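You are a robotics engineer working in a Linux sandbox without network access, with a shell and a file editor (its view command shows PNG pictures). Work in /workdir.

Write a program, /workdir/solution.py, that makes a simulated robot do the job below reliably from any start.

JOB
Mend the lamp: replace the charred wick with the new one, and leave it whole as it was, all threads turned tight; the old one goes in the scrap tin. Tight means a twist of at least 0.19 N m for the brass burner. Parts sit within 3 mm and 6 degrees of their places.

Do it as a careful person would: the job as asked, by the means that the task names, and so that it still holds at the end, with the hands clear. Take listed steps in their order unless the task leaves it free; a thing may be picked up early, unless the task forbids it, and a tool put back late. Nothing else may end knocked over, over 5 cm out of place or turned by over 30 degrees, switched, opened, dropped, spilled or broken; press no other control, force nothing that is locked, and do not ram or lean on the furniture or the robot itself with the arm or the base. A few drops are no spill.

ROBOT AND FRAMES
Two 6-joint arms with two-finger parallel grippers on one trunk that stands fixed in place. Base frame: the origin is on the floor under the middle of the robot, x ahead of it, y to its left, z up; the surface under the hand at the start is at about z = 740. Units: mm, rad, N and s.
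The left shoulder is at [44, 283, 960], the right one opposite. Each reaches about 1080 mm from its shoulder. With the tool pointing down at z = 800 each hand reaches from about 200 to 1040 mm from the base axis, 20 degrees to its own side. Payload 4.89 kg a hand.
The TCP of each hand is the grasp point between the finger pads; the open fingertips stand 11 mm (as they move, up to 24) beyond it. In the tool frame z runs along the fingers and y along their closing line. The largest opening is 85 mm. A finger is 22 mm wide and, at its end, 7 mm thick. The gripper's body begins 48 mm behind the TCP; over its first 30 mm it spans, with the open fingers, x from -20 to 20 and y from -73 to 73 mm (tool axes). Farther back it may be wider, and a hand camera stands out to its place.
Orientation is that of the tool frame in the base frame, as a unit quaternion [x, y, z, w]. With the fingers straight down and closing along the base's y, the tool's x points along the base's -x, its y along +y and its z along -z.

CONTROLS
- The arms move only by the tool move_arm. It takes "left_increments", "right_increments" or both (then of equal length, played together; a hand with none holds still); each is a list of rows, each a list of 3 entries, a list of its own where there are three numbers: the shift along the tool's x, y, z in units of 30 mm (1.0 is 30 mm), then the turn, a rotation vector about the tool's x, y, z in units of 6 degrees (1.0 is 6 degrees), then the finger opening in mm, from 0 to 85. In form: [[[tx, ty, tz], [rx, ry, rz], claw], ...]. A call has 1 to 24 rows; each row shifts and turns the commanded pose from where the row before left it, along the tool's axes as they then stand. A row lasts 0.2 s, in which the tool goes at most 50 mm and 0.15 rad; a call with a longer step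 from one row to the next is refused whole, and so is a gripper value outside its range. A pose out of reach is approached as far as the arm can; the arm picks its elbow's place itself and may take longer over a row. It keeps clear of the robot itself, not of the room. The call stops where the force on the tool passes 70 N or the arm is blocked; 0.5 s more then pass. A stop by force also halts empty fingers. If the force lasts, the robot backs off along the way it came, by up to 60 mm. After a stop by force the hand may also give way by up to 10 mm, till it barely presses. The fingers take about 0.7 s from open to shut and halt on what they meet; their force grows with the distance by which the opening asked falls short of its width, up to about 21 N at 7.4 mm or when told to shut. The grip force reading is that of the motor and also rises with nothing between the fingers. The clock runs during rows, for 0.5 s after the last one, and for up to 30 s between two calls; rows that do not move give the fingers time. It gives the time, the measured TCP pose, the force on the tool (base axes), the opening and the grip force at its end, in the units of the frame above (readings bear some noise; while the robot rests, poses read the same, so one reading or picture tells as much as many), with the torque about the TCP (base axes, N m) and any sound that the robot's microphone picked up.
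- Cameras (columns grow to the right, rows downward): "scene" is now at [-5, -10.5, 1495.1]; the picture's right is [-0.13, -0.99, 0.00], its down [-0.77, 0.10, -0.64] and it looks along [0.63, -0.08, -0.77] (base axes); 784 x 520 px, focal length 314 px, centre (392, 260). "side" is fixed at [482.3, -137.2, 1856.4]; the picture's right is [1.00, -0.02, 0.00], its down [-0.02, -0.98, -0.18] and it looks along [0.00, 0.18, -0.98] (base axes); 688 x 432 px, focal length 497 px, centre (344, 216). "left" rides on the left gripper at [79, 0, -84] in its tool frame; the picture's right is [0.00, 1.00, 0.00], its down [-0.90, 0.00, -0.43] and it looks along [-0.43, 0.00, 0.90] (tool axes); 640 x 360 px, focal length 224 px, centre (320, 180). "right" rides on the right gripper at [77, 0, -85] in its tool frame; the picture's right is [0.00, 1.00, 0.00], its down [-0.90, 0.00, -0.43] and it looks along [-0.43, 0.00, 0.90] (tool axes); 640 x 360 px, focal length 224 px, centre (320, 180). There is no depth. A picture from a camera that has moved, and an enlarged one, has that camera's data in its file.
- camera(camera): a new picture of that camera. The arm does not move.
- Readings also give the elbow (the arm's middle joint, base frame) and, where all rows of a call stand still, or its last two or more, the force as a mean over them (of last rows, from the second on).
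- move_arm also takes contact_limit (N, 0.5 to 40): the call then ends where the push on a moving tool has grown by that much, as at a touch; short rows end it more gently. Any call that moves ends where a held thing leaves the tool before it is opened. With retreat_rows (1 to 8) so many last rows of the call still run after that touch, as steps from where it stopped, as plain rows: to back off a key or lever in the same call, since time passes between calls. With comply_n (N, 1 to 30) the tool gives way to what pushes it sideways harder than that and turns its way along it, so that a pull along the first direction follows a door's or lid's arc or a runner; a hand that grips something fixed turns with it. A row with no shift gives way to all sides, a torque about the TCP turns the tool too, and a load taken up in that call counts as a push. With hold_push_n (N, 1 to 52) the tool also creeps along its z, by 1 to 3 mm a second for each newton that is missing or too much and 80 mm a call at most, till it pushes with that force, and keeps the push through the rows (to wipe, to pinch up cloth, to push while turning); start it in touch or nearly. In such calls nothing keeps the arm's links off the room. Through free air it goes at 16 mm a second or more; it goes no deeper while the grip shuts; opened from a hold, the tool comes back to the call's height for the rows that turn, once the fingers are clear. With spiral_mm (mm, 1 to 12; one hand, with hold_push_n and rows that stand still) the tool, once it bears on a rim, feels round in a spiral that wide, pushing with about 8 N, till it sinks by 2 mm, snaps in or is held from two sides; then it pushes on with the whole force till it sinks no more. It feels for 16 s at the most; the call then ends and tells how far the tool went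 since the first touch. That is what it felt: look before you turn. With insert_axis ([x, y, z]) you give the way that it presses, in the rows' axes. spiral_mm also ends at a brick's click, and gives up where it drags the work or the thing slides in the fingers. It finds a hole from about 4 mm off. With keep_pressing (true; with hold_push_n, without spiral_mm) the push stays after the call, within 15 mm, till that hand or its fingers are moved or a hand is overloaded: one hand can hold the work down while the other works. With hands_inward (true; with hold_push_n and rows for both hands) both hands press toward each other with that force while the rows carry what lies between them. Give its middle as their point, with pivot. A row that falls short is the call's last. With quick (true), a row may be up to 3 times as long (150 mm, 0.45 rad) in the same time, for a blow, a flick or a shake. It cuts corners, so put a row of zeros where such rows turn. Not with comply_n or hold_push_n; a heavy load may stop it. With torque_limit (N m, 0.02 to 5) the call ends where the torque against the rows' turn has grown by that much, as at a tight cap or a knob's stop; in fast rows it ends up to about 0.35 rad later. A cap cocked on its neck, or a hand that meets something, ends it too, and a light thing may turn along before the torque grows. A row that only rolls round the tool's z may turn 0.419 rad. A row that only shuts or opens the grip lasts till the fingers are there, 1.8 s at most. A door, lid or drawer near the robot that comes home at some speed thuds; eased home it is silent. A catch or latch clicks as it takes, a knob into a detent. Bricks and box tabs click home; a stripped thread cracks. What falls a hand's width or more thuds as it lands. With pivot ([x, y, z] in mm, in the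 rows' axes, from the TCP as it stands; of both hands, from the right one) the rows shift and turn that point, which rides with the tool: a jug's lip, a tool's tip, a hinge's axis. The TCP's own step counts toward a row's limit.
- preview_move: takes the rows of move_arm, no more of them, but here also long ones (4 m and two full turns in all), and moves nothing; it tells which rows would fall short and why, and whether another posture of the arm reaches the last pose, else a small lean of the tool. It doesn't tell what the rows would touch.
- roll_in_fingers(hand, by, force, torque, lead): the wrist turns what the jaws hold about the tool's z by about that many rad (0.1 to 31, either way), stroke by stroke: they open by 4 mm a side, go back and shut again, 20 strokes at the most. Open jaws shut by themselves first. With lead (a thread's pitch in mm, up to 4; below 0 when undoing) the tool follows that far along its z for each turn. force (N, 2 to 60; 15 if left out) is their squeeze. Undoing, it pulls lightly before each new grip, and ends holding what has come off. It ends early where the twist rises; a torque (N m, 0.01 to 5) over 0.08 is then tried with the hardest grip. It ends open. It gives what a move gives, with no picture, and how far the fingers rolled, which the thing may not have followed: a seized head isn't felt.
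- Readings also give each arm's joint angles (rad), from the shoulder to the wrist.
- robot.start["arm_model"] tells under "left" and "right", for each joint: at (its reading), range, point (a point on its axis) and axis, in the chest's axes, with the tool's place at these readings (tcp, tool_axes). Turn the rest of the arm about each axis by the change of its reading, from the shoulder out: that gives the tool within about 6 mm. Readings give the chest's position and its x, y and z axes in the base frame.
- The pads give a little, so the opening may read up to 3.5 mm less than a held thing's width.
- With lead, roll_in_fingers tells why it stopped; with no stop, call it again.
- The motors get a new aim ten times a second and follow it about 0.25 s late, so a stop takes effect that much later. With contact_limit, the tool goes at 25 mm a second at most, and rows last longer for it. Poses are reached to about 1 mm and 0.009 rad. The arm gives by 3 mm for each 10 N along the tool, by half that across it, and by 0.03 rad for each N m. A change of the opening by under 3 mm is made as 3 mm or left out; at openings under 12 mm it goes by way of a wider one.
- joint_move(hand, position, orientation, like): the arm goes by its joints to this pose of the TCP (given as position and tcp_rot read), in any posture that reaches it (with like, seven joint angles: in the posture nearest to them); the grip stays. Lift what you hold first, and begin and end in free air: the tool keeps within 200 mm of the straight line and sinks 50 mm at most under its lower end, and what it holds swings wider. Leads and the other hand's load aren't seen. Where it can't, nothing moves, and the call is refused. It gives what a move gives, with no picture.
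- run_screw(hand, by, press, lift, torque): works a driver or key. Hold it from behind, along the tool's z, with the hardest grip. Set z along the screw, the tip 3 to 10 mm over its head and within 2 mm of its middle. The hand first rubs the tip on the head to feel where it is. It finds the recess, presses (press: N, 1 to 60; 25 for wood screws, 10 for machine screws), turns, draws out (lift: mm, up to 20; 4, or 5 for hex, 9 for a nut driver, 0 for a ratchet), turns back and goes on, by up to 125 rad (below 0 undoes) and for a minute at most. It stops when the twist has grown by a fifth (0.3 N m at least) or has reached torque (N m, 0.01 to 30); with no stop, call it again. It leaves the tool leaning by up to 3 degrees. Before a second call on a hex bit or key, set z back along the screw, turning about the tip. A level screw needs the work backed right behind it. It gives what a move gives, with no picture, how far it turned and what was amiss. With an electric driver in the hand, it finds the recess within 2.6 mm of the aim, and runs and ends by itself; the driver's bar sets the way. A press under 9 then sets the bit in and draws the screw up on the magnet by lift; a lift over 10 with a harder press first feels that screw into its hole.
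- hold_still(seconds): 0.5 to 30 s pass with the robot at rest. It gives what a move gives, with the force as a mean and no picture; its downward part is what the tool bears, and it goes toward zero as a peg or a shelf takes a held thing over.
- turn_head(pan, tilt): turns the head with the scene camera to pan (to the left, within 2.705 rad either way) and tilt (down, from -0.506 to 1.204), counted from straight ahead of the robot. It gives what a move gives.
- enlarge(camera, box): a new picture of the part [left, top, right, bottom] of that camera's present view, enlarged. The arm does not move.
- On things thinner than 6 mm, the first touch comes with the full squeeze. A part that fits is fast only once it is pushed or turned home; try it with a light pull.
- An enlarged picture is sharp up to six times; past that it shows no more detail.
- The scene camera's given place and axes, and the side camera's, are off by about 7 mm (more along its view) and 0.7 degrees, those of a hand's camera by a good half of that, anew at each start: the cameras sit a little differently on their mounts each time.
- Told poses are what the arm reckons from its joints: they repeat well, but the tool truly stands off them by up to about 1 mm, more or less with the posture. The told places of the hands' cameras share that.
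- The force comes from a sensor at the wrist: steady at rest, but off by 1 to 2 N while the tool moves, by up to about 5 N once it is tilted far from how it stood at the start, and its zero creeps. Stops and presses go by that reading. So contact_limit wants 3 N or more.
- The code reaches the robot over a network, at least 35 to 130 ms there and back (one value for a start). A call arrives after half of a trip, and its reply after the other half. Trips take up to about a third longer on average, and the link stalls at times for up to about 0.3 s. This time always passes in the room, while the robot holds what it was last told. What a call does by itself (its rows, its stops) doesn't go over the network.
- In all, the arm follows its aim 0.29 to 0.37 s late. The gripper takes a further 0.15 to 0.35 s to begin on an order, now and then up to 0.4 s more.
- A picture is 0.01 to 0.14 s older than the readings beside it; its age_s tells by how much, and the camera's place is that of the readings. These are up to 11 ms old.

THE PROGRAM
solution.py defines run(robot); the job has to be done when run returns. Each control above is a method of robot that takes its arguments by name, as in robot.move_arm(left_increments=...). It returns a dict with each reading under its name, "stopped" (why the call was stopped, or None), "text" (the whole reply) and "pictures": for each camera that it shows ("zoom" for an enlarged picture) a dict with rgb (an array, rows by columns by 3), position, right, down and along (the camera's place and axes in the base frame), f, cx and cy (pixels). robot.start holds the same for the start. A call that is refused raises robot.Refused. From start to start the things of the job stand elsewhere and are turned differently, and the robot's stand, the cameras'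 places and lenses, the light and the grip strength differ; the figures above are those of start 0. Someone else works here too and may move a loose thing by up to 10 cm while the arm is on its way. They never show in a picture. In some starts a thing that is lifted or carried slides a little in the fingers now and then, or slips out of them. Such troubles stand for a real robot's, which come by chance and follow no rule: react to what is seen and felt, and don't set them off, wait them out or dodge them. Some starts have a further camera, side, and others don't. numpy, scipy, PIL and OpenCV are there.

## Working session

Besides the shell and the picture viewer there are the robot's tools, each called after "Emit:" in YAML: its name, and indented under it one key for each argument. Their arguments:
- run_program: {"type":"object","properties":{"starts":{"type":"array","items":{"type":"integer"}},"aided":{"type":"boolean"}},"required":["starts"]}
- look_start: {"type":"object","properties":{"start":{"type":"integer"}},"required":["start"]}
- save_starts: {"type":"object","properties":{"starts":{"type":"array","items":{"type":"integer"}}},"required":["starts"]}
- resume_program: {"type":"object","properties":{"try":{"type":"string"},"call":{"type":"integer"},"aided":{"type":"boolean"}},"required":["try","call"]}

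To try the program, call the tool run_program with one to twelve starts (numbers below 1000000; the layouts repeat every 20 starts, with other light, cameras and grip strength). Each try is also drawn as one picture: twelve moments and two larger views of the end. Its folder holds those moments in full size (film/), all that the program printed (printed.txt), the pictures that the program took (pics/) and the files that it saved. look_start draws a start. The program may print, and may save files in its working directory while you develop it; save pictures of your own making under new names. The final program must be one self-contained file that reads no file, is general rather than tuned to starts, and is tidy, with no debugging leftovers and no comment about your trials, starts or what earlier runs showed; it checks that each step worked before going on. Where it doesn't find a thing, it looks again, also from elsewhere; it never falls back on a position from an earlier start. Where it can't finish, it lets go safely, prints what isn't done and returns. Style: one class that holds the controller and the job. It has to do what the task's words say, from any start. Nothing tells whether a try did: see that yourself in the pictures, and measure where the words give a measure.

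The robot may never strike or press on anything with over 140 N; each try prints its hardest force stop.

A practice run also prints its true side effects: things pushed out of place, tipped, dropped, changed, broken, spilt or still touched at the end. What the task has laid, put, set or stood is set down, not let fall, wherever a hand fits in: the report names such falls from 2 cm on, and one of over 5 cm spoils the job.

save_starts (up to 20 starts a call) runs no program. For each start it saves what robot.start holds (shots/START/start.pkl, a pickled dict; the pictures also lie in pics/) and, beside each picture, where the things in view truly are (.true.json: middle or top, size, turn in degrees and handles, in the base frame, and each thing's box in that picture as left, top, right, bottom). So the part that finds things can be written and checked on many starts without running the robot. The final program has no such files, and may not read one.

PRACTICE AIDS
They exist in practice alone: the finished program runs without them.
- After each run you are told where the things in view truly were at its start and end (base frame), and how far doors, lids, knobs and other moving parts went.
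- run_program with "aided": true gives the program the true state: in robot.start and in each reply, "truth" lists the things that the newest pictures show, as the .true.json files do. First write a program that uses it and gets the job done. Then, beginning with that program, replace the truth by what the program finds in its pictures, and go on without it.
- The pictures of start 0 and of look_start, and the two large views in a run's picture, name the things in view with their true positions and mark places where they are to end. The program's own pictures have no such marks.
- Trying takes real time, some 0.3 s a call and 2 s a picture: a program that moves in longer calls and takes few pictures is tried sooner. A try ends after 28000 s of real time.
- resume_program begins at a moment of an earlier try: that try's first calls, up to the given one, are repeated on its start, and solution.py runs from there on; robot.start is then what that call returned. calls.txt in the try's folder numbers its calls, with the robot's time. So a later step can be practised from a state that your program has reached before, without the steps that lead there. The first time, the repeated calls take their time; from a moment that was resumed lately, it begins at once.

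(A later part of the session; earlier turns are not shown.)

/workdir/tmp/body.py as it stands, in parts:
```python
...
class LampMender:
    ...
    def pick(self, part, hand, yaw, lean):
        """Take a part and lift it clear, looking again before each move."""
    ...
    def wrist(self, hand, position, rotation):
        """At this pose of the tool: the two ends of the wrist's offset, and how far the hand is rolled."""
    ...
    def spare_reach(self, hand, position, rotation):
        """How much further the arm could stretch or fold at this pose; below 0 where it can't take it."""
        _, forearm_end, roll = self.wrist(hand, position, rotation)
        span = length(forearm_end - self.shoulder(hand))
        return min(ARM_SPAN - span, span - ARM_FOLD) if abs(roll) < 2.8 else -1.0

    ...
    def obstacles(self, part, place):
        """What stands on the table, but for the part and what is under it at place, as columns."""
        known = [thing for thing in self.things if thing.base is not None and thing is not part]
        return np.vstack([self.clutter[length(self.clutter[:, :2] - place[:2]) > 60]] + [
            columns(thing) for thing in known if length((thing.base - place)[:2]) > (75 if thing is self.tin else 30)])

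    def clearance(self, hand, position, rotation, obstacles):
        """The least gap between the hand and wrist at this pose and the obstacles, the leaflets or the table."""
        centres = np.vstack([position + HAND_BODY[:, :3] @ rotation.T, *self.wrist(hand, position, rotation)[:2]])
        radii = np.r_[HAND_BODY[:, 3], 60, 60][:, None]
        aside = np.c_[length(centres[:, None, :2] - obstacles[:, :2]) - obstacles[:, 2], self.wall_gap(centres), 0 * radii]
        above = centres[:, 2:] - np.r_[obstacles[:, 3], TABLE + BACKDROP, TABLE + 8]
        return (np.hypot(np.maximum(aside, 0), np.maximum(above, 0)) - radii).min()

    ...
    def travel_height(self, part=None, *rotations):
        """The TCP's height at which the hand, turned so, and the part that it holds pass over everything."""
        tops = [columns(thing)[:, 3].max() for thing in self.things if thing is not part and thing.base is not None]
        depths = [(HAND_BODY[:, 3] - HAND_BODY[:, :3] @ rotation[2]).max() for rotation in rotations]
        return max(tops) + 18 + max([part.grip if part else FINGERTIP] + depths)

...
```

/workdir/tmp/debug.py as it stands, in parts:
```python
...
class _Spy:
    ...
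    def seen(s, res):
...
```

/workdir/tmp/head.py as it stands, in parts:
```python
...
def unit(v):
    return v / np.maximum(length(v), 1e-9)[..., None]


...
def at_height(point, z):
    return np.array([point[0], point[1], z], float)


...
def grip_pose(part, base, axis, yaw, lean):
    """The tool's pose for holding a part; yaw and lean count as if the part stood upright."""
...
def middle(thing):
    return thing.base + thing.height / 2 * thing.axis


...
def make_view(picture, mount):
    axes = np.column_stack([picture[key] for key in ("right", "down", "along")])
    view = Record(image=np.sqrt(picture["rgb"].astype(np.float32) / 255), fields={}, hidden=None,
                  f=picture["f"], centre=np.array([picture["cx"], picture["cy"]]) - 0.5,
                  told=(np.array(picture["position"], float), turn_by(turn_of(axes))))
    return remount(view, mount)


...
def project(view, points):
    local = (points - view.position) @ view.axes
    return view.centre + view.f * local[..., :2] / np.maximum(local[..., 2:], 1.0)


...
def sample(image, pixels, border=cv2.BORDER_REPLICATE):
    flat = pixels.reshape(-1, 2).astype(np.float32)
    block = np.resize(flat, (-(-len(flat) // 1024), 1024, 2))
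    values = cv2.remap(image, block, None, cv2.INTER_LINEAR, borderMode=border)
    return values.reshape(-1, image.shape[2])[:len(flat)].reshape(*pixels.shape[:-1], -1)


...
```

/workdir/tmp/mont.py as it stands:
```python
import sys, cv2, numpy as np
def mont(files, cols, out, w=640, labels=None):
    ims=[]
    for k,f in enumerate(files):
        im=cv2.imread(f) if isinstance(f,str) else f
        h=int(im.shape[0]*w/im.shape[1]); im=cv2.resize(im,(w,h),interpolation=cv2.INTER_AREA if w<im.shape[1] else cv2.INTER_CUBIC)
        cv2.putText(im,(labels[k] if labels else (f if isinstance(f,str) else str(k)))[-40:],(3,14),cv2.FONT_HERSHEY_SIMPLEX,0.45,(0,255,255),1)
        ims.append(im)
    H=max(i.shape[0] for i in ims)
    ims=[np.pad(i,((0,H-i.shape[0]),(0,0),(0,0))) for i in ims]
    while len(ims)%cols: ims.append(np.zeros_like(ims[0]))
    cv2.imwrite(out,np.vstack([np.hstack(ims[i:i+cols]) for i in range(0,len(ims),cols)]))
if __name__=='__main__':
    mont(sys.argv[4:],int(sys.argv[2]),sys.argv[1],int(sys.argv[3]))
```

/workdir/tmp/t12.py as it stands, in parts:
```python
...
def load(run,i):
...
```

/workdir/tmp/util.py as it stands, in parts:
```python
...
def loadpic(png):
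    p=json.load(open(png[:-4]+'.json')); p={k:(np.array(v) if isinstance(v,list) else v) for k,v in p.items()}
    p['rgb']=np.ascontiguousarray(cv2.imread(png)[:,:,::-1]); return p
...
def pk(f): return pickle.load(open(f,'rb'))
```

```bash
cd /workdir; cat > tmp/found.py <<'E'
import sys,glob,re
for d in sorted(glob.glob('/workdir/runs/%s_*'%sys.argv[1]),key=lambda s:int(s.split('start')[1])):
    print('==',d.split('/')[-1]); seen=set()
    for l in open(d+'/log.txt'):
        if 'FOUND' in l:
            t=re.sub(r'\.\d(?=[,\]])','',re.sub(r'\s+',' ',l.strip())).split(' ',1)[1].replace('FOUND ','').replace(', ',',')
            k=t.split(' ',1)[1]
            if k not in seen: print('   ',t)
            seen.add(k)
E
python tmp/found.py 018
```

```text
== 018_start6
    c86 burner [501,230,764] axis [0,0,1] truth [502,232,764] 0 stack 1
    c104 charred wick [822,122,738] axis [0.87,0.44,-0] truth [566,-48,752] 90 stack 0
    c115 charred wick [685,229,755] axis [0,0,1] truth [566,-48,752] 90 stack 0
    c165 new wick [795,-344,742] axis [0.09,-0.96,-0.26] truth [550,-134,759] 0 stack 0
    c172 new wick [785,-436,761] axis [0.08,-0.97,-0.25] truth [550,-134,759] 0 stack 0
    c179 new wick [782,-564,761] axis [0.08,-0.97,-0.22] truth [550,-134,759] 0 stack 0
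    c192 new wick [601,-574,764] axis [-0.99,-0.12,-0.11] truth [550,-134,759] 0 stack 0
    c214 new wick [610,-620,746] axis [-0.02,-1,0.05] truth [550,-134,759] 0 stack 0
    c221 new wick [602,-669,750] axis [0.04,-0.98,-0.21] truth [550,-134,759] 0 stack 0
    c240 new wick [494,-576,755] axis [-0,-0,-1] truth [550,-134,759] 0 stack 0
== 018_start7
    c87 burner [720,231,764] axis [0,0,1] truth [721,231,764] 0 stack 1
    c130 new wick [688,-69,755] axis [0,0,1] truth [689,-70,755] 0 stack 0
    c143 new wick [688,-70,755] axis [0,0,1] truth [689,-70,755] 0 stack 0
    c215 chimney [720,13,805] axis [0,0,1] truth [720,13,805] 0 stack 2
    c233 chimney [963,160,803] axis [-0.61,-0.01,0.79] truth [733,50,805] 0 stack 2
    c253 chimney [733,50,805] axis [0,0,1] truth [733,50,805] 0 stack 2
    c288 shade [735,175,792] axis [0,0,1] truth [736,175,792] 0 stack 3
    c303 shade [738,199,792] axis [0,0,1] truth [739,199,792] 0 stack 3
    c307 chimney [826,86,896] axis [0,0,1] truth [827,86,896] 0 stack 3
== 018_start8
    c33 shade [617,83,890] axis [0,0,1] truth [617,84,890] 0 stack 4
    c61 chimney [615,82,896] axis [0,0,1] truth [616,83,896] 0 stack 3
    c122 burner [643,249,769] axis [-0.18,-0.09,0.98] truth [642,250,769] 12 stack 1
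    c138 burner [586,407,764] axis [0,0,1] truth [585,407,764] 0 stack 1
    c157 charred wick [633,-181,755] axis [0,0,1] truth [631,-182,759] 0 stack 0
    c178 new wick [617,82,842] axis [0,0,1] truth [617,83,842] 0 stack 1
    c235 chimney [517,231,805] axis [0,0,1] truth [517,232,805] 0 stack 2
== 018_start9
    c33 shade [763,245,890] axis [0,0,1] truth [763,245,890] 0 stack 4
    c45 shade [763,246,890] axis [0,0,1] truth [764,246,890] 0 stack 4
    c109 burner [763,245,846] axis [0,-0,1] truth [764,245,846] 0 stack 2
    c129 burner [794,404,764] axis [0,0,1] truth [794,403,764] 0 stack 1
    c152 charred wick [914,-127,764] axis [-0.92,0.39,0.09] truth [694,-49,752] 90 stack 0
    c175 charred wick [758,-561,745] axis [-0.01,1,0.01] truth [694,-49,752] 90 stack 0
    c209 charred wick [760,-534,758] axis [0.03,-0.97,0.24] truth [694,-49,752] 90 stack 0
    c235 charred wick [644,-448,755] axis [0,0,1] truth [694,-49,752] 90 stack 0
    c246 charred wick [913,-584,761] axis [0.92,-0.33,-0.22] truth [694,-49,752] 90 stack 0
    c257 charred wick [749,-408,746] axis [-0.02,-0.98,-0.18] truth [694,-49,752] 90 stack 0
    c270 charred wick [695,-47,752] axis [0.29,0.96,-0.01] truth [694,-49,752] 90 stack 0
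    c292 charred wick [927,-328,765] axis [0.95,-0.32,-0.04] truth [728,-58,752] 90 stack 0
== 018_start10
    c34 shade [721,187,894] axis [-0,0.02,0.99] truth [722,187,894] 6 stack 4
    c48 shade [811,372,789] axis [-0.03,-0.88,-0.47] truth [813,372,788] 118 stack 3
    c52 chimney [714,188,896] axis [0,0,1] truth [716,189,896] 0 stack 3
    c56 shade [812,372,789] axis [-0.04,-0.88,-0.47] truth [813,372,788] 118 stack 3
    c104 shade [813,372,789] axis [-0.04,-0.88,-0.47] truth [813,372,788] 118 stack 3
    c120 shade [812,373,789] axis [-0.04,-0.88,-0.47] truth [813,372,788] 118 stack 3
== 018_start11
    c111 charred wick [874,116,751] axis [-0.93,-0.33,0.13] truth [707,-98,752] 90 stack 0
    c122 charred wick [707,-98,751] axis [1,-0.09,-0.01] truth [707,-98,752] 90 stack 0
    c160 new wick [644,58,842] axis [0,0,1] truth [645,59,842] 0 stack 1
    c180 burner [643,65,841] axis [-0.14,-0.29,0.95] truth [634,-155,767] 157 stack 2
    c190 burner [643,64,839] axis [-0.12,-0.29,0.95] truth [634,-155,767] 157 stack 2
    c200 burner [643,65,841] axis [-0.15,-0.28,0.95] truth [634,-155,767] 157 stack 2
    c210 burner [643,64,841] axis [-0.15,-0,0.94] truth [634,-155,767] 157 stack 2
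    c220 burner [642,64,840] axis [-0.12,-0,0.95] truth [634,-155,767] 157 stack 2
    c230 burner [643,65,840] axis [-0.12,-0.29,0.95] truth [634,-155,767] 157 stack 2
    c240 burner [643,64,840] axis [-0.12,-0,0.95] truth [634,-155,767] 157 stack 2
    c250 burner [642,64,840] axis [-0.11,-0,0.95] truth [634,-155,767] 157 stack 2
```

```bash
cd /workdir/tmp; cat > q.py <<'E'
from util import *
import collections
def fits(*runs):
    out=[]
    for r in runs:
        for d in sorted(glob.glob('/workdir/runs/%s_*'%r)):
            zs=sorted(glob.glob(d+'/pics/*.png')); zs=[z for z in zs if '/000_' not in z]
            F=pk(d+'/fits.pkl')
            for f in F:
                f['dir']=d; H={'new wick':30,'charred wick':30,'burner':49,'chimney':130,'shade':105,'font':115,'tin':22}[f['name']]
                c=f['found']['base']+H/2*f['found']['axis']; f['c']=c
                f['err']=np.linalg.norm(c-f['truth']['centre']) if f['truth'] else 999
                f['tilt']=np.degrees(np.arccos(np.clip(f['found']['axis'][2],-1,1))); f['q']=f['found']['quality']
                f['ok']=f['err']<7 and (abs(f['tilt']-f['truth']['tilt'])<10 or 'wick' in f['name'])
                out.append(f)
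    return out
if __name__=='__main__':
    G=collections.defaultdict(list)
    for f in fits(*sys.argv[1:]): G[f['name'],'lying' if f['tilt']>40 else 'up',f['by']=='search',f['ok']].append(f['q'])
    for k in sorted(G): print(k,len(G[k]),np.round(np.percentile(G[k],[0,10,50,90,100]),2))
E
python q.py 017 018; python - <<'E'
from q import *
F=fits('018')
sel=[f for f in F if f['ok'] and f['tilt']>40][:40]
import collections; cnt=collections.Counter(); pick=[]
for f in sel:
    k=(f['dir'],f['name'],f['by']); cnt[k]+=1
    if cnt[k]<3: pick.append(f)
bad=sorted([f for f in F if not f['ok'] and f['by']=='search'],key=lambda f:-f['q'])
cnt=collections.Counter()
for f in bad:
    cnt[f['name']]+=1
    if cnt[f['name']]<3 and len(pick)<20: pick.append(f)
mont([f['dir']+'/fit_%03d.jpg'%f['pic'] for f in pick],5,'m.png',300,labels=['%s %s %s'%(f['dir'][-7:],f['by'],f['ok']) for f in pick])
E
```

```text
('burner', 'up', False, np.False_) 10 [0.06 0.16 0.2  0.22 0.22]
('burner', 'up', False, np.True_) 106 [0.52 0.58 0.68 0.86 0.88]
('burner', 'up', True, np.False_) 45 [0.18 0.18 0.33 0.36 0.37]
('burner', 'up', True, np.True_) 19 [0.86 0.87 0.87 0.89 0.89]
('charred wick', 'lying', False, np.False_) 6 [0.04 0.06 0.22 0.34 0.38]
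('charred wick', 'lying', False, np.True_) 8 [0.5  0.52 0.56 0.62 0.63]
('charred wick', 'lying', True, np.False_) 39 [0.17 0.19 0.25 0.36 0.39]
('charred wick', 'lying', True, np.True_) 3 [0.48 0.49 0.51 0.65 0.68]
('charred wick', 'up', False, False) 6 [0.21 0.4  0.6  0.68 0.73]
('charred wick', 'up', False, np.True_) 47 [0.41 0.54 0.65 0.73 0.79]
('charred wick', 'up', True, np.False_) 47 [0.14 0.17 0.24 0.32 0.69]
('charred wick', 'up', True, np.True_) 3 [0.19 0.19 0.2  0.6  0.71]
('chimney', 'lying', True, np.False_) 6 [0.15 0.18 0.23 0.28 0.3 ]
('chimney', 'up', False, np.False_) 1 [0.25 0.25 0.25 0.25 0.25]
('chimney', 'up', False, np.True_) 121 [0.2  0.37 0.55 0.62 0.69]
('chimney', 'up', True, np.False_) 15 [0.13 0.19 0.29 0.37 0.57]
('chimney', 'up', True, np.True_) 19 [0.48 0.5  0.69 0.7  0.71]
('font', 'up', False, np.True_) 16 [0.72 0.73 0.79 0.86 0.88]
('new wick', 'lying', False, np.False_) 3 [0.24 0.26 0.34 0.62 0.69]
('new wick', 'lying', True, np.False_) 34 [0.13 0.21 0.29 0.37 0.46]
('new wick', 'up', False, np.False_) 4 [0.   0.   0.01 0.43 0.61]
('new wick', 'up', False, np.True_) 43 [0.47 0.52 0.6  0.75 0.8 ]
('new wick', 'up', True, np.False_) 18 [0.18 0.21 0.26 0.37 0.39]
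('new wick', 'up', True, np.True_) 17 [0.77 0.77 0.84 0.88 0.89]
('shade', 'lying', True, np.True_) 11 [0.71 0.71 0.72 0.73 0.76]
('shade', 'up', False, np.False_) 1 [0.68 0.68 0.68 0.68 0.68]
('shade', 'up', False, np.True_) 125 [0.43 0.45 0.54 0.84 0.94]
('shade', 'up', True, np.False_) 2 [0.18 0.19 0.25 0.31 0.33]
('shade', 'up', True, np.True_) 7 [0.83 0.85 0.9  0.91 0.91]
('tin', 'up', False, False) 11 [0.44 0.45 0.74 0.81 0.84]
('tin', 'up', False, np.True_) 10 [0.62 0.63 0.7  0.77 0.82]
```

View /workdir/tmp/m.png

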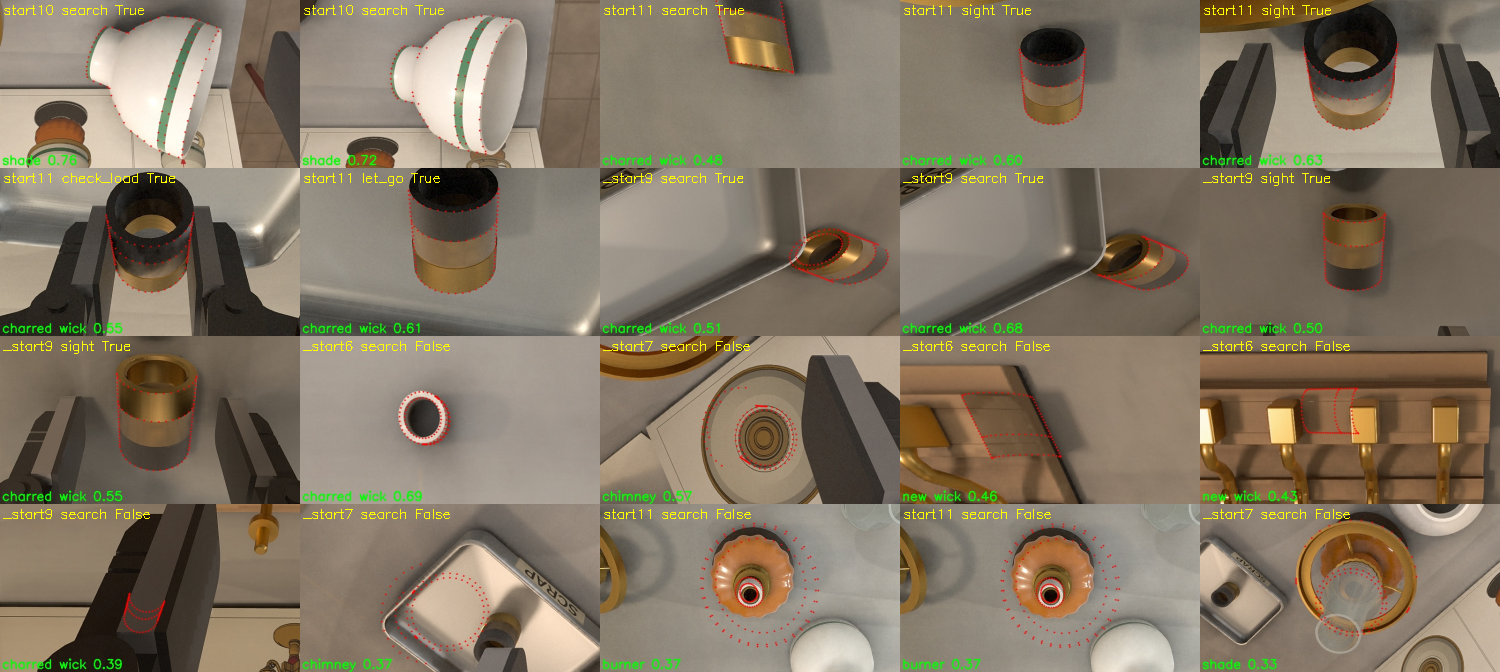

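```bash
cd /workdir/tmp; cat > t13.py <<'E'
from q import *
from head import *
import collections
def pics(d):
    fs=[z for z in sorted(glob.glob(d+'/pics/*.png')) if '/000_' not in z]
    return fs
def getview(f,cache={}):
    d=f['dir']
    if d not in cache:
        cache[d]=[(z,np.array(json.load(open(z[:-4]+'.json'))['position']),json.load(open(z[:-4]+'.json'))) for z in pics(d)]
    L=cache[d]; z=L[f['pic']-1+ (len(L)-max(g['pic'] for g in pk(d+'/fits.pkl'))-2 if 0 else 0)][0]
    v=make_view(loadpic(z),np.zeros(6)); v.position,v.axes=f['position'],f['axes']; v.file=z; return v
if __name__=='__main__':
    G=collections.defaultdict(list)
    for f in fits('017','018'):
        if 'wick' not in f['name'] or f['q']<0.3: continue
        v=getview(f); b,a=f['found']['base'],f['found']['axis']
        if np.linalg.norm(v.told[0]-v.position)>15: print('mismatch'); continue
        out=unit(np.cross(a,np.cross(v.position-b,a))); side=np.cross(a,out)
        def col(l0,l1):
            P=np.array([b+12.5*(np.cos(t)*out+np.sin(t)*side)+l*a for l in np.linspace(l0,l1,5) for t in (-.6,-.3,0,.3,.6)])
            return np.median(sample(v.image,project(v,P)),0)
        c=[col(2,8),col(12,18),col(22,28)]
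        w=[np.log(x[0]/x[2]) for x in c]; L=[np.log(x.mean()) for x in c]
        if w[2]>w[0]: w=w[::-1]; L=L[::-1]
        ang=np.degrees(np.arccos(abs(unit(v.position-b)@a)))
        if ang<12: continue
        G[f['name'],f['tilt']>40,bool(f['ok'])].append([w[0]-w[2],w[0]-w[1],L[2]-L[1],L[2]-L[0],f['q']])
    for k in sorted(G): print(k,len(G[k]),*[np.round(np.percentile(x,[0,10,50,90,100]),2) for x in np.array(G[k]).T[:4]],sep='\n     ')
E
python t13.py 2>&1 | uniq | head -50
python - <<'E'
from t12 import *
m,fs=load('/workdir/runs/018_start10',10); print(m.wall)
p=m.shade; m.stack.remove(p); p.axis=unit(np.array([-0.04,-0.88,-0.47])); p.base=np.array([812,372,789.])-52.5*p.axis
ob=m.obstacles(p,middle(p)); h=np.arctan2(p.axis[1],p.axis[0])
for yaw,lean in ((h,90),(h,75),(h,60),(h+np.pi,-90),(h+np.pi,-75)):
    pos,R=grip_pose(p,p.base,p.axis,yaw,np.radians(lean))
    print(np.round(pos),round(yaw,2),lean,[round(m.spare_reach('left',q,R)) for q in (pos,at_height(pos,m.travel_height(p,R)))],round(m.clearance('left',pos,R,ob)),np.round(m.wrist('left',pos,R)[:2]).tolist())
E
```

```text
('charred wick', np.False_, False)
     9
     [0.   0.02 0.28 0.41 0.43]
     [-0.01  0.    0.28  0.42  0.43]
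     [-0.05 -0.02  0.03  0.11  0.17]
     [-0.06 -0.02  0.19  0.21  0.22]
('charred wick', np.False_, True)
     48
     [0.13 0.28 1.05 1.16 1.27]
     [0.   0.12 0.85 1.01 1.17]
     [-0.36 -0.3  -0.19 -0.06  0.04]
     [-0.52 -0.38  0.22  0.57  0.66]
('charred wick', np.True_, False)
     16
     [0.   0.   0.01 0.77 0.99]
     [-0.49 -0.04  0.    0.75  1.04]
     [-0.11 -0.04  0.    0.03  0.26]
     [-0.66 -0.09  0.    0.36  0.91]
('charred wick', np.True_, True)
     11
     [0.33 0.35 0.45 0.46 0.51]
     [0.05 0.13 0.24 0.26 0.28]
     [-0.48 -0.45 -0.35 -0.18 -0.17]
     [-0.65 -0.62 -0.27 -0.12 -0.12]
('new wick', np.False_, False)
     3
     [0.   0.   0.   0.01 0.01]
     [-0.48 -0.39  0.    0.01  0.01]
     [0.26 0.27 0.28 0.34 0.35]
     [0.1  0.14 0.33 0.35 0.35]
('new wick', np.False_, True)
     58
     [0.21 0.31 0.46 1.03 1.16]
     [0.22 0.3  0.46 1.03 1.17]
     [-0.03  0.01  0.04  0.06  0.07]
     [0.15 0.2  0.29 0.87 1.02]
('new wick', np.True_, False)
     15
     [0.   0.   0.01 0.21 0.61]
     [-0.04 -0.    0.    0.03  0.25]
     [-0.43 -0.33  0.    0.02  0.31]
     [-0.58 -0.33 -0.    0.04  0.3 ]
namespace(yaw=np.float64(0.0), normal=array([1., 0., 0.]), depth=np.float64(880.0))
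[810. 333. 784.] -1.62 90 [155, 74] -14 [[706.0, 229.0, 1000.0], [718.0, 356.0, 1000.0]]
[810. 328. 781.] -1.62 75 [141, 73] -52 [[705.0, 180.0, 969.0], [726.0, 305.0, 969.0]]
[810. 324. 777.] -1.62 60 [123, 70] -29 [[707.0, 141.0, 933.0], [735.0, 265.0, 933.0]]
[810. 333. 784.] 1.53 -90 [155, 74] -14 [[706.0, 229.0, 1000.0], [718.0, 356.0, 1000.0]]
[810. 328. 781.] 1.53 -75 [141, 73] -52 [[705.0, 180.0, 969.0], [726.0, 305.0, 969.0]]
```

```bash
cd /workdir; wc -l tmp/head.py tmp/body.py; cat tmp/head.py
```

```text
  469 tmp/head.py
  722 tmp/body.py
 1191 total
"""Mend an oil lamp: take it apart, change its wick and put it together again.

Lengths are in mm and angles in rad, in the robot's base frame unless said otherwise.
The lamp's parts are solids of revolution; they are found by fitting their outlines
to the edges in the pictures of the hand cameras.
"""
from contextlib import suppress
from types import SimpleNamespace as Record

import cv2
import numpy as np
from scipy.ndimage import gaussian_filter1d
from scipy.optimize import least_squares
from scipy.spatial.transform import Rotation

UP = np.array([0.0, 0.0, 1.0])
HANDS = {"left": 1.0, "right": -1.0}
TABLE = 740.0            # height of the table top
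BACKDROP = 270.0         # height of the leaflets that stand along its back
CLUTTER = 80.0           # height allowed for anything else on it
PITCH = 2.0              # of the burner's thread
THREAD_TURN = 4 * np.pi  # from the start of that thread till it is tight
TIGHT = 0.31             # N m, well over what is asked and under what turns the font along
PINCH = 14.0             # how far beyond the TCP the pads bear on a part
FINGERTIP = 25.0         # how far beyond the TCP the fingers reach at most
HOVER = 65.0             # how far above its grip the hand stops to look at a part
SEEN = 0.33              # the least quality of a fit that counts as seeing the thing
PATIENCE = 12            # how many setbacks are put right before giving up

# The arm: upper arm and forearm together, stretched and folded, the wrist's offset and link, and the tool.
ARM_SPAN, ARM_FOLD, WRIST_OFFSET, WRIST_LINK, TOOL_LENGTH = 817.0, 220.0, 127.0, 100.0, 242.0
YAWS = np.radians(np.arange(-165, 166, 15))
SLIGHT_LEANS = np.radians([0, 8, 15, 22])

# The hand as spheres in the tool frame: x, y, z, radius.
HAND_BODY = np.array([
    (0, 30, 5, 14), (0, -30, 5, 14), (0, 40, -30, 16), (0, -40, -30, 16),
    (0, 55, -65, 22), (0, -55, -65, 22), (0, 0, -90, 42), (0, 0, -150, 45),
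    (0, 0, -242, 60), (80, 0, -100, 36)], float)

# A map of the table top.
CELL = 4.0
CELLS = np.stack(np.meshgrid(np.arange(200, 1200, CELL), np.arange(-800, 800, CELL), [TABLE],
                             indexing="ij"), -1)[:, :, 0]


# ---------------------------------------------------------------- the things of the job
# A profile lists the corners of a thing's side as (radius, level). Rings are its round edges as
# (radius, level, half the arc that shows, in degrees). A part sits seat above the table when it is
# on the lamp, with so much play; the TCP holds it at the level grip, where it is width wide. It
# can be held at up to steepest degrees to its axis, and may come to rest at the given tilts.

def shape(height, radius, rings, contour=()):
    """The edges that a round thing shows."""
    return Record(height=height, radius=radius, rings=rings, sides=list(zip(contour[:-1], contour[1:])))


def solid(name, profile, rings, contour=(), side_rings=None, seat=0, tilts=(), **handling):
    """A round thing that shows rings and contour from above, and side_rings and its profile from aside."""
    radius, height = np.max(profile, 0)
    above = shape(height, radius, rings, contour)
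    aside = shape(height, radius, side_rings, profile) if side_rings else above
    return Record(name=name, profile=np.array(profile), height=height, radius=radius, above=above, aside=aside,
                  seat=seat, tilts=np.radians(tilts), base=None, axis=UP, **handling)


def whole_lamp():
    return shape(221, 64, [(28, 203, 180), (17.8, 221, 120), (64.2, 104, 90), (56, 2, 60)],
                 [(60, 104), (60, 123), (54, 151), (39, 171), (27.5, 180)])


def font():
    return solid("font", [(56, 0), (56, 60), (23, 87), (7, 115)], [(6.8, 115, 180), (19.1, 87, 110), (23, 76, 80)])


def wick(name, width):
    profile = [(12.6, 0), (12.3, 30)]
    return solid(name, profile, [(12.25, 30, 180), (9.5, 30, 180), (12.6, 10, 70), (12.6, 0, 70)], profile,
                 [(12.25, 30, 85), (12.6, 10, 80), (12.6, 0, 85)],
                 seat=87, play=1.0, grip=37, width=width, opening=48, steepest=135, tilts=[90])


def burner():
    return solid("burner", [(23, 0), (64.2, 14), (64.2, 26), (14.6, 49)],
                 [(9.0, 49, 180), (14.6, 47, 180), (50.8, 17, 180), (62, 26, 180), (64.4, 26, 180)],
                 seat=78, play=1.5, grip=38.4, width=54.2, opening=68, steepest=0, tilts=[18])


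def chimney():
    return solid("chimney", [(22.3, 0), (22.3, 18), (29.6, 38), (29.6, 53), (17.8, 82), (17.7, 130)],
                 [(17.8, 130, 180), (15.75, 130, 180), (29.8, 45, 80), (22.5, 0, 45)], [(17.7, 88), (17.7, 128)],
                 [(17.8, 130, 180), (22.3, 0, 180)],
                 seat=91, play=2.0, grip=114, width=34.1, opening=60, steepest=120, tilts=[30, 55, 80, 98.7])


def shade():
    return solid("shade", [(58.5, 0), (60.5, 25), (54.5, 53), (39, 73), (27.4, 82), (27.6, 105)],
                 [(28.03, 105, 180), (24.88, 105, 180), (60.5, 25, 75)], [(60.5, 25), (54.5, 53), (39, 73), (27.5, 82)],
                 [(28, 105, 70), (60.1, 20.5, 60), (59.7, 15, 60), (58.5, 0, 70)],
                 seat=98, play=2.0, grip=103, width=53.6, opening=80, steepest=90, tilts=[25, 55, 102, 117])


def scrap_tin():
    return solid("tin", [(82, 0), (82, 22)], [(82, 22, 180)], half=np.array([64.0, 49.0]), floor=4.0, yaw=0.0)


# ---------------------------------------------------------------- geometry

def length(v):
    return np.linalg.norm(v, axis=-1)


def unit(v):
    return v / np.maximum(length(v), 1e-9)[..., None]


def turn_by(vector):
    return Rotation.from_rotvec(vector).as_matrix()


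def turn_of(matrix):
    return Rotation.from_matrix(matrix).as_rotvec()


def at_height(point, z):
    return np.array([point[0], point[1], z], float)


def tool_down(yaw, lean=0.0):
    """The tool pointing down, with its camera behind it and its tip leaning toward yaw."""
    return turn_by(yaw * UP) @ np.diag([-1.0, 1.0, -1.0]) @ turn_by([0, -lean, 0])


def yaw_of(rotation):
    return np.arctan2(-rotation[0, 1], rotation[1, 1])


def tilted(axis):
    """The shortest turn from the vertical to axis."""
    side = np.cross(UP, axis) + [1e-7, 0, 0]
    return turn_by(unit(side) * np.arctan2(length(side), axis[2]))


def grip_pose(part, base, axis, yaw, lean):
    """The tool's pose for holding a part; yaw and lean count as if the part stood upright."""
    rotation = tilted(axis) @ tool_down(yaw, lean)
    along, across = (FINGERTIP - PINCH) * np.array([np.cos(lean), abs(np.sin(lean))])
    pinch = base + (part.grip - FINGERTIP + along + across) * axis
    if abs(lean) > 0.5:
        # The fingers' corners must not stand out beyond the side on which the part may lie.
        inward = unit(rotation[:, 2] - np.cos(lean) * -axis)
        pinch = pinch - max(0.0, abs(along) + across + 2 - part.width / 2) * inward
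    return pinch - PINCH * rotation[:, 2], rotation


def resting(part, places, tilt, heading):
    """Bases and axes of a part that rests on the given places with its top tilted toward heading."""
    axes = np.stack(np.broadcast_arrays(np.sin(tilt) * np.cos(heading), np.sin(tilt) * np.sin(heading), np.cos(tilt)), -1)
    lift = (part.profile @ [np.sin(tilt), -np.cos(tilt)]).max()
    return places - part.height / 2 * axes * [1, 1, 0] + lift * UP, axes


def middle(thing):
    return thing.base + thing.height / 2 * thing.axis


def columns(thing):
    """Upright columns that together take in a thing: x, y, radius, top."""
    radii, levels = thing.profile.T
    centres = thing.base + levels[:, None] * thing.axis
    return np.c_[centres[:, :2], radii, centres[:, 2] + radii * length(thing.axis[:2])]


def waypoints(start, goal, step, turn):
    """Poses from start to goal; the yaw never passes the wrist's end stop."""
    yaws = yaw_of(start[1]), yaw_of(goal[1])
    first, last = (turn_by(-yaw * UP) @ pose[1] for yaw, pose in zip(yaws, (start, goal)))
    shift, spin, tilt = goal[0] - start[0], yaws[1] - yaws[0], turn_of(first.T @ last)
    count = int(np.ceil(max(length(shift) / step, (abs(spin) + length(tilt)) / turn, 1)))

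    def shares(size, least):
        # The arm ignores very small steps, so a small change is made in fewer rows.
        steps = np.clip(size // least, 1, count)
        return np.ceil(np.arange(count + 1) * steps / count) / steps

    return [(start[0] + a * shift, turn_by((yaws[0] + b * spin) * UP) @ first @ turn_by(c * tilt))
            for a, b, c in zip(shares(length(shift), 0.15), shares(abs(spin), 0.01), shares(length(tilt), 0.01))]


def grid(centre, half, step):
    ticks = np.arange(-int(half / step), int(half / step) + 1) * step
    return centre + np.stack(np.meshgrid(ticks, ticks, [0.0]), -1).reshape(-1, 3)


def peaks(places, values, apart, count):
    """The indices of the best places, no two of them closer than apart."""
    values = np.array(values, float)
    for _ in range(count):
        if len(values) and np.isfinite(values.max()):
            best = values.argmax()
            values[length(places - places[best]) < apart] = -np.inf
            yield best


# ---------------------------------------------------------------- pictures

def make_view(picture, mount):
    axes = np.column_stack([picture[key] for key in ("right", "down", "along")])
    view = Record(image=np.sqrt(picture["rgb"].astype(np.float32) / 255), fields={}, hidden=None,
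                  f=picture["f"], centre=np.array([picture["cx"], picture["cy"]]) - 0.5,
                  told=(np.array(picture["position"], float), turn_by(turn_of(axes))))
    return remount(view, mount)


def remount(view, mount):
    """Correct the told pose of the camera by mount: a shift and a turn in its own axes."""
    position, axes = view.told
    view.position, view.axes = position + axes @ mount[:3], axes @ turn_by(mount[3:])
    return view


def project(view, points):
    local = (points - view.position) @ view.axes
    return view.centre + view.f * local[..., :2] / np.maximum(local[..., 2:], 1.0)


def in_frame(view, pixels, margin=2.0):
    size = np.array(view.image.shape[1::-1])
    return ((pixels > margin) & (pixels < size - 1 - margin)).all(-1)


def sample(image, pixels, border=cv2.BORDER_REPLICATE):
    flat = pixels.reshape(-1, 2).astype(np.float32)
    block = np.resize(flat, (-(-len(flat) // 1024), 1024, 2))
    values = cv2.remap(image, block, None, cv2.INTER_LINEAR, borderMode=border)
    return values.reshape(-1, image.shape[2])[:len(flat)].reshape(*pixels.shape[:-1], -1)


def slopes(image):
    return [cv2.Sobel(image, cv2.CV_32F, *order) / 8 for order in ((1, 0), (0, 1))]


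def edge_field(view, blur):
    """The direction of the edges as a doubled angle, spread over blur pixels."""
    level = round(2 * np.log2(max(blur, 0.5)))
    if level not in view.fields:
        blur = 2 ** (level / 2)
        fine = float(np.clip(blur / 2, 0.7, 2.0))
        gx, gy = slopes(fine * cv2.GaussianBlur(view.image, (0, 0), fine))
        xx, yy, xy = (gx * gx).sum(-1), (gy * gy).sum(-1), (gx * gy).sum(-1)
        field = np.dstack([xx - yy, 2 * xy]) / (xx + yy + 0.012 ** 2)[..., None]
        if view.hidden is not None:
            field[view.hidden] = 0
        view.fields[level] = cv2.GaussianBlur(field, (0, 0), blur)
    return view.fields[level]


def hide(view, things):
    """Leave the edges of these things out of account in a view."""
    mask = np.zeros(view.image.shape[:2], np.uint8)
    for thing in things:
        rings = shape(thing.height, thing.radius, [(radius + 3, level, 180) for radius, level in thing.profile])
        pixels = project(view, outline(rings, thing.base[None], thing.axis[None], view.position, 24)[0][0])
        cv2.fillConvexPoly(mask, cv2.convexHull(np.clip(pixels, -1e4, 1e4).astype(np.int32)), 1)
    view.hidden, view.fields = mask > 0, {}
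    return view


def outline(form, bases, axes, eye, count):
    """Points on the edges of a shape, their tangents and whether they show, for many poses."""
    height = ((eye - bases) * axes).sum(-1)[:, None]
    aside = eye - bases - height * axes
    distance = length(aside)[:, None] + 1e-6
    ones = np.ones((len(bases), 1))
    pieces = []
    for radius, level, arc in form.rings:
        n = max(4, int(count * arc / 180))
        angle = ones * np.radians(arc) * ((np.arange(n) + 0.5) * 2 / n - 1)
        pieces.append((np.tile([radius, level, 0, 0, 1], (n, 1)), angle, np.isfinite(angle)))
    for (r0, z0), (r1, z1) in form.sides:
        n = max(2, int(count * np.hypot(r1 - r0, z1 - z0) / (4 * form.radius)))
        rows = [r0, z0, r1 - r0, z1 - z0, 0] + np.outer((np.arange(n) + 0.5) / n, [r1 - r0, z1 - z0, 0, 0, 0])
        cosine = (rows[:, 0] - (rows[:, 1] - height) * (r1 - r0) / (z1 - z0)) / distance
        for sign in (1, -1):
            pieces.append((rows, sign * np.arccos(np.clip(cosine, -1, 1)), np.abs(cosine) < 0.95))
    rows, angles, shown = zip(*pieces)
    radius, level, out, up, around = np.vstack(rows).T[..., None]
    angle = np.hstack(angles)[..., None]
    toward = unit(aside + [1e-6, 0, 0])[:, None]
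    across = np.cross(axes[:, None], toward)
    outward = np.cos(angle) * toward + np.sin(angle) * across
    sideways = np.cos(angle) * across - np.sin(angle) * toward
    points = bases[:, None] + radius * outward + level * axes[:, None]
    return points, unit(out * outward + up * axes[:, None] + around * sideways), np.hstack(shown)


def agreement(view, points, tangents, shown, tolerance):
    """How well edges run along the given points, from -1 to 1, for many poses."""
    pixels = project(view, points)
    u, v = np.moveaxis(unit(project(view, points + 0.1 * tangents) - pixels), -1, 0)
    blur = tolerance * view.f / np.median(length(points[:, 0] - view.position))
    field = sample(edge_field(view, blur), pixels, cv2.BORDER_CONSTANT)
    match = field[..., 0] * (v * v - u * u) - field[..., 1] * 2 * u * v
    return (match * shown).sum(-1) / np.maximum(shown.sum(-1), 1)


def score(form, view, bases, axes, tolerance, count=24):
    axes = np.broadcast_to(axes, bases.shape)
    return np.concatenate([
        agreement(view, *outline(form, bases[k:k + 3000], axes[k:k + 3000], view.position, count), tolerance)
        for k in range(0, len(bases), 3000)])


def match_edges(form, view, base, axis, reach):
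    """For each point of the outline the nearest clear edge: its pixel, its normal, if there is one."""
    points, tangents, shown = (x[0] for x in outline(form, base[None], axis[None], view.position, 72))
    pixels = project(view, points)
    along = unit(project(view, points + 0.1 * tangents) - pixels)
    normal = along[:, ::-1] * [1, -1]
    span = max(2.0, reach * view.f / np.median(length(points - view.position)))
    steps = np.arange(-np.ceil(span) - 3, np.ceil(span) + 3.1, 0.5)
    lines = pixels[:, None] + steps[:, None] * normal[:, None]
    strip = np.mean([sample(view.image, lines + k * along[:, None]) for k in range(-2, 3)], 0)
    slope = 2 * length(gaussian_filter1d(strip, 2.0, axis=1, order=1, mode="nearest"))
    inner = slope[:, 1:-1]
    merit = ((inner >= slope[:, :-2]) & (inner > slope[:, 2:]) & (np.abs(steps[1:-1]) <= span)) \
        * np.minimum(inner, 0.05) * np.exp(-(steps[1:-1] / span) ** 2)
    best = merit.argmax(1) + 1
    before, top, after = (slope[np.arange(len(best)), best + k] for k in (-1, 0, 1))
    shift = steps[best] + 0.25 * (before - after) / np.minimum(before - 2 * top + after, -1e-9)
    found = shown & (merit.max(1) > 0) & (top > 0.007) & in_frame(view, pixels, span)
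    return pixels + np.where(found, shift, 0)[:, None] * normal, normal, found


def misfit(form, view, base, axis, edges):
    """How far the matched edges lie off the outline, in mm."""
    points = outline(form, base[None], axis[None], view.position, 72)[0][0]
    pixels, normal, found = edges
    return (((project(view, points) - pixels) * normal).sum(-1) * length(points - view.position) / view.f)[found]


def posed(form, base, axis, changes):
    """Poses after changes: three shifts, and two tilts about the shape's top."""
    side = unit(np.cross(axis, [1.0, 0, 0] if abs(axis[0]) < 0.9 else [0, 1.0, 0]))
    axes = unit(axis + changes[:, 3:4] * np.cross(side, axis) + changes[:, 4:5] * side)
    return base + changes[:, :3] + form.height * (axis - axes), axes


def fit(form, view, base, axis, aside, rise=0.0, tilt=0.0):
    """The pose within the given bounds that suits the picture best, and how well it does."""
    spread = np.array([aside, aside, rise, tilt, tilt], float)
    lever = np.array([1, 1, 1] + [max(form.height, form.radius) / 2] * 2)
    random = np.random.default_rng(0)
    step = 0.3
    while (count := np.prod(np.maximum(spread * lever / step, 1))) > 4000:
        step *= 1.2
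    changes = np.vstack([np.zeros(5), random.uniform(-1, 1, (int(count) + 200, 5)) * spread])
    while True:
        best = changes[np.argsort(-score(form, view, *posed(form, base, axis, changes), step))[:24]]
        if step <= 0.3:
            break
        jitter = random.normal(size=(24, 24, 5)) * np.minimum(0.7 * step / lever, spread / 2)
        jitter[:, 0] = 0
        changes = np.clip((best[:, None] + jitter).reshape(-1, 5), -spread, spread)
        step *= 0.75

    def pose(share):
        return [x[0] for x in posed(form, base, axis, share[None] * spread)]

    share = best[0] / np.maximum(spread, 1e-9)
    for reach in (0.8, 0.6):
        edges = match_edges(form, view, *pose(share), reach)
        share = least_squares(lambda s: np.r_[misfit(form, view, *pose(s), edges) / 0.15, s],
                              share, loss="soft_l1", max_nfev=12).x
    base, axis = pose(share)
    return Record(base=base, axis=axis, quality=score(form, view, base[None], axis, 0.3, 72)[0])


def aspect(thing, view, base, axis):
    """The edges that a thing at this pose shows in a view."""
    return thing.above if unit(view.position - base - thing.height / 2 * axis) @ axis > 0.6 else thing.aside


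def guesses(thing, view, places, tilt):
    """The few poses with this tilt, resting on one of the places, that suit a wide view best."""
    step = np.sqrt(thing.height) * (0.7 if tilt else 0.4)
    headings = max(1.0, np.pi * thing.height * np.sin(tilt) / step)
    random = np.random.default_rng(0)
    count = int(len(places) * (CELL / step) ** 2 * headings) + 1
    spots = random.choice(places, count) + random.uniform(-0.5, 0.5, (count, 3)) * [CELL, CELL, 0]
    bases, axes = resting(thing, spots, tilt, random.uniform(-np.pi, np.pi, count))
    edges = thing.aside if tilt > 0.9 else thing.above
    values = score(edges, view, bases, axes, step, 12)
    for k in peaks(spots, values, 4 * step, 3):
        spot, heading, spread = spots[k], np.arctan2(axes[k, 1], axes[k, 0]), step
        while spread > 1:
            tries = spot + random.normal(size=(300, 3)) * [spread, spread, 0]
            turns = heading + random.normal(size=300) * 2 * spread / thing.height
            spread *= 0.6
            merits = score(edges, view, *resting(thing, tries, tilt, turns), spread)
            spot, heading = tries[merits.argmax()], turns[merits.argmax()]
        base, axis = resting(thing, spot, tilt, heading)
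        yield Record(base=base, axis=axis, quality=merits.max())


def band_is_uppermost(wick, view, base, axis):
    """Whether the brass band of a wick shows at the end that axis points to."""
    outward = unit(np.cross(axis, np.cross(view.position - base, axis)))
    levels = np.linspace(2, 8, 7)[:, None]
    ends = [sample(view.image, project(view, base + wick.radius * outward + level * axis)).mean(0)
            for level in (levels, wick.height - levels)]
    lower, upper = (red - blue for red, _, blue in ends)
    return upper > lower + 0.05


def fit_mount(form, views, base):
    """The error of a camera's mount, and the place of an upright shape that all its views show."""
    fits = [fit(form, view, base, UP, 14, 10) for view in views]
    good = [(view, found.base) for view, found in zip(views, fits) if found.quality > 0.45]
    if len(good) < 4:
        return None
    views, bases = zip(*good)
    state = np.r_[np.zeros(6), base[:2]]
    for reach in (0.8, 0.6):
        edges = [match_edges(form, view, place, UP, reach) for view, place in zip(views, bases)]

        def errors(x):
            place = at_height(x[6:], base[2])
            return np.concatenate([x[:3] / 3, x[3:6] / 0.007] + [
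                misfit(form, remount(view, x[:6]), place, UP, e) / 0.15 for view, e in zip(views, edges)])

        state = least_squares(errors, state, loss="soft_l1", x_scale=[1, 1, 1, 0.003, 0.003, 0.003, 1, 1]).x
        typical = 0.15 * np.median(np.abs(errors(state)))
        bases = [at_height(state[6:], base[2])] * len(views)
    return (state[:6], bases[0]) if typical < 0.2 else None


def tin_score(tin, view, places, tolerance):
    """How well the tin's rim matches at each place, and the yaw at which it does so best."""
    run, ends = np.linspace(-0.8, 0.8, 7), np.ones(7)
    rim = np.vstack([np.c_[run, ends], np.c_[run, -ends], np.c_[ends, run], np.c_[-ends, run]]) * tin.half
    along = np.repeat(np.eye(2), 14, 0)
    shown = np.ones((len(places), len(rim)), bool)
    yaws = np.arange(0, np.pi, tolerance / 30)
    values = np.array([agreement(view, places[:, None] + rim @ turn + tin.height * UP, along @ turn, shown, tolerance)
                       for turn in (turn_by(yaw * UP)[:, :2].T for yaw in yaws)])
    return values.max(0), yaws[values.argmax(0)]


def disc(radius):
    size = 2 * round(radius / CELL) + 1
    return cv2.getStructuringElement(cv2.MORPH_ELLIPSE, (size, size))


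def bare_table(view, near):
    """The cells of the map that show the bare top on which near stands."""
    pixels = project(view, CELLS)
    top = sample(cv2.GaussianBlur(view.image, (0, 0), 0.8), pixels)
    light = 2 * np.log(cv2.GaussianBlur(top, (0, 0), 1.0) + 0.05)
    smooth = (np.hypot(*slopes(light.mean(-1))) < 0.04) & in_frame(view, pixels) \
        & (np.hypot(*slopes(light[..., 0] - light[..., 2])) < 0.02)
    count, labels = cv2.connectedComponents(cv2.erode(np.uint8(smooth), disc(8)), connectivity=4)
    distance = length(CELLS[..., :2] - near[:2])
    votes = np.bincount(labels[(distance > 60) & (distance < 100)], minlength=count)
    votes[0] = 0
    keep = (votes > 0.3 * votes.max()) & (np.bincount(labels.ravel()) * CELL ** 2 > 150 ** 2)
    return cv2.dilate(np.uint8(keep[labels]), disc(12)) > 0
```

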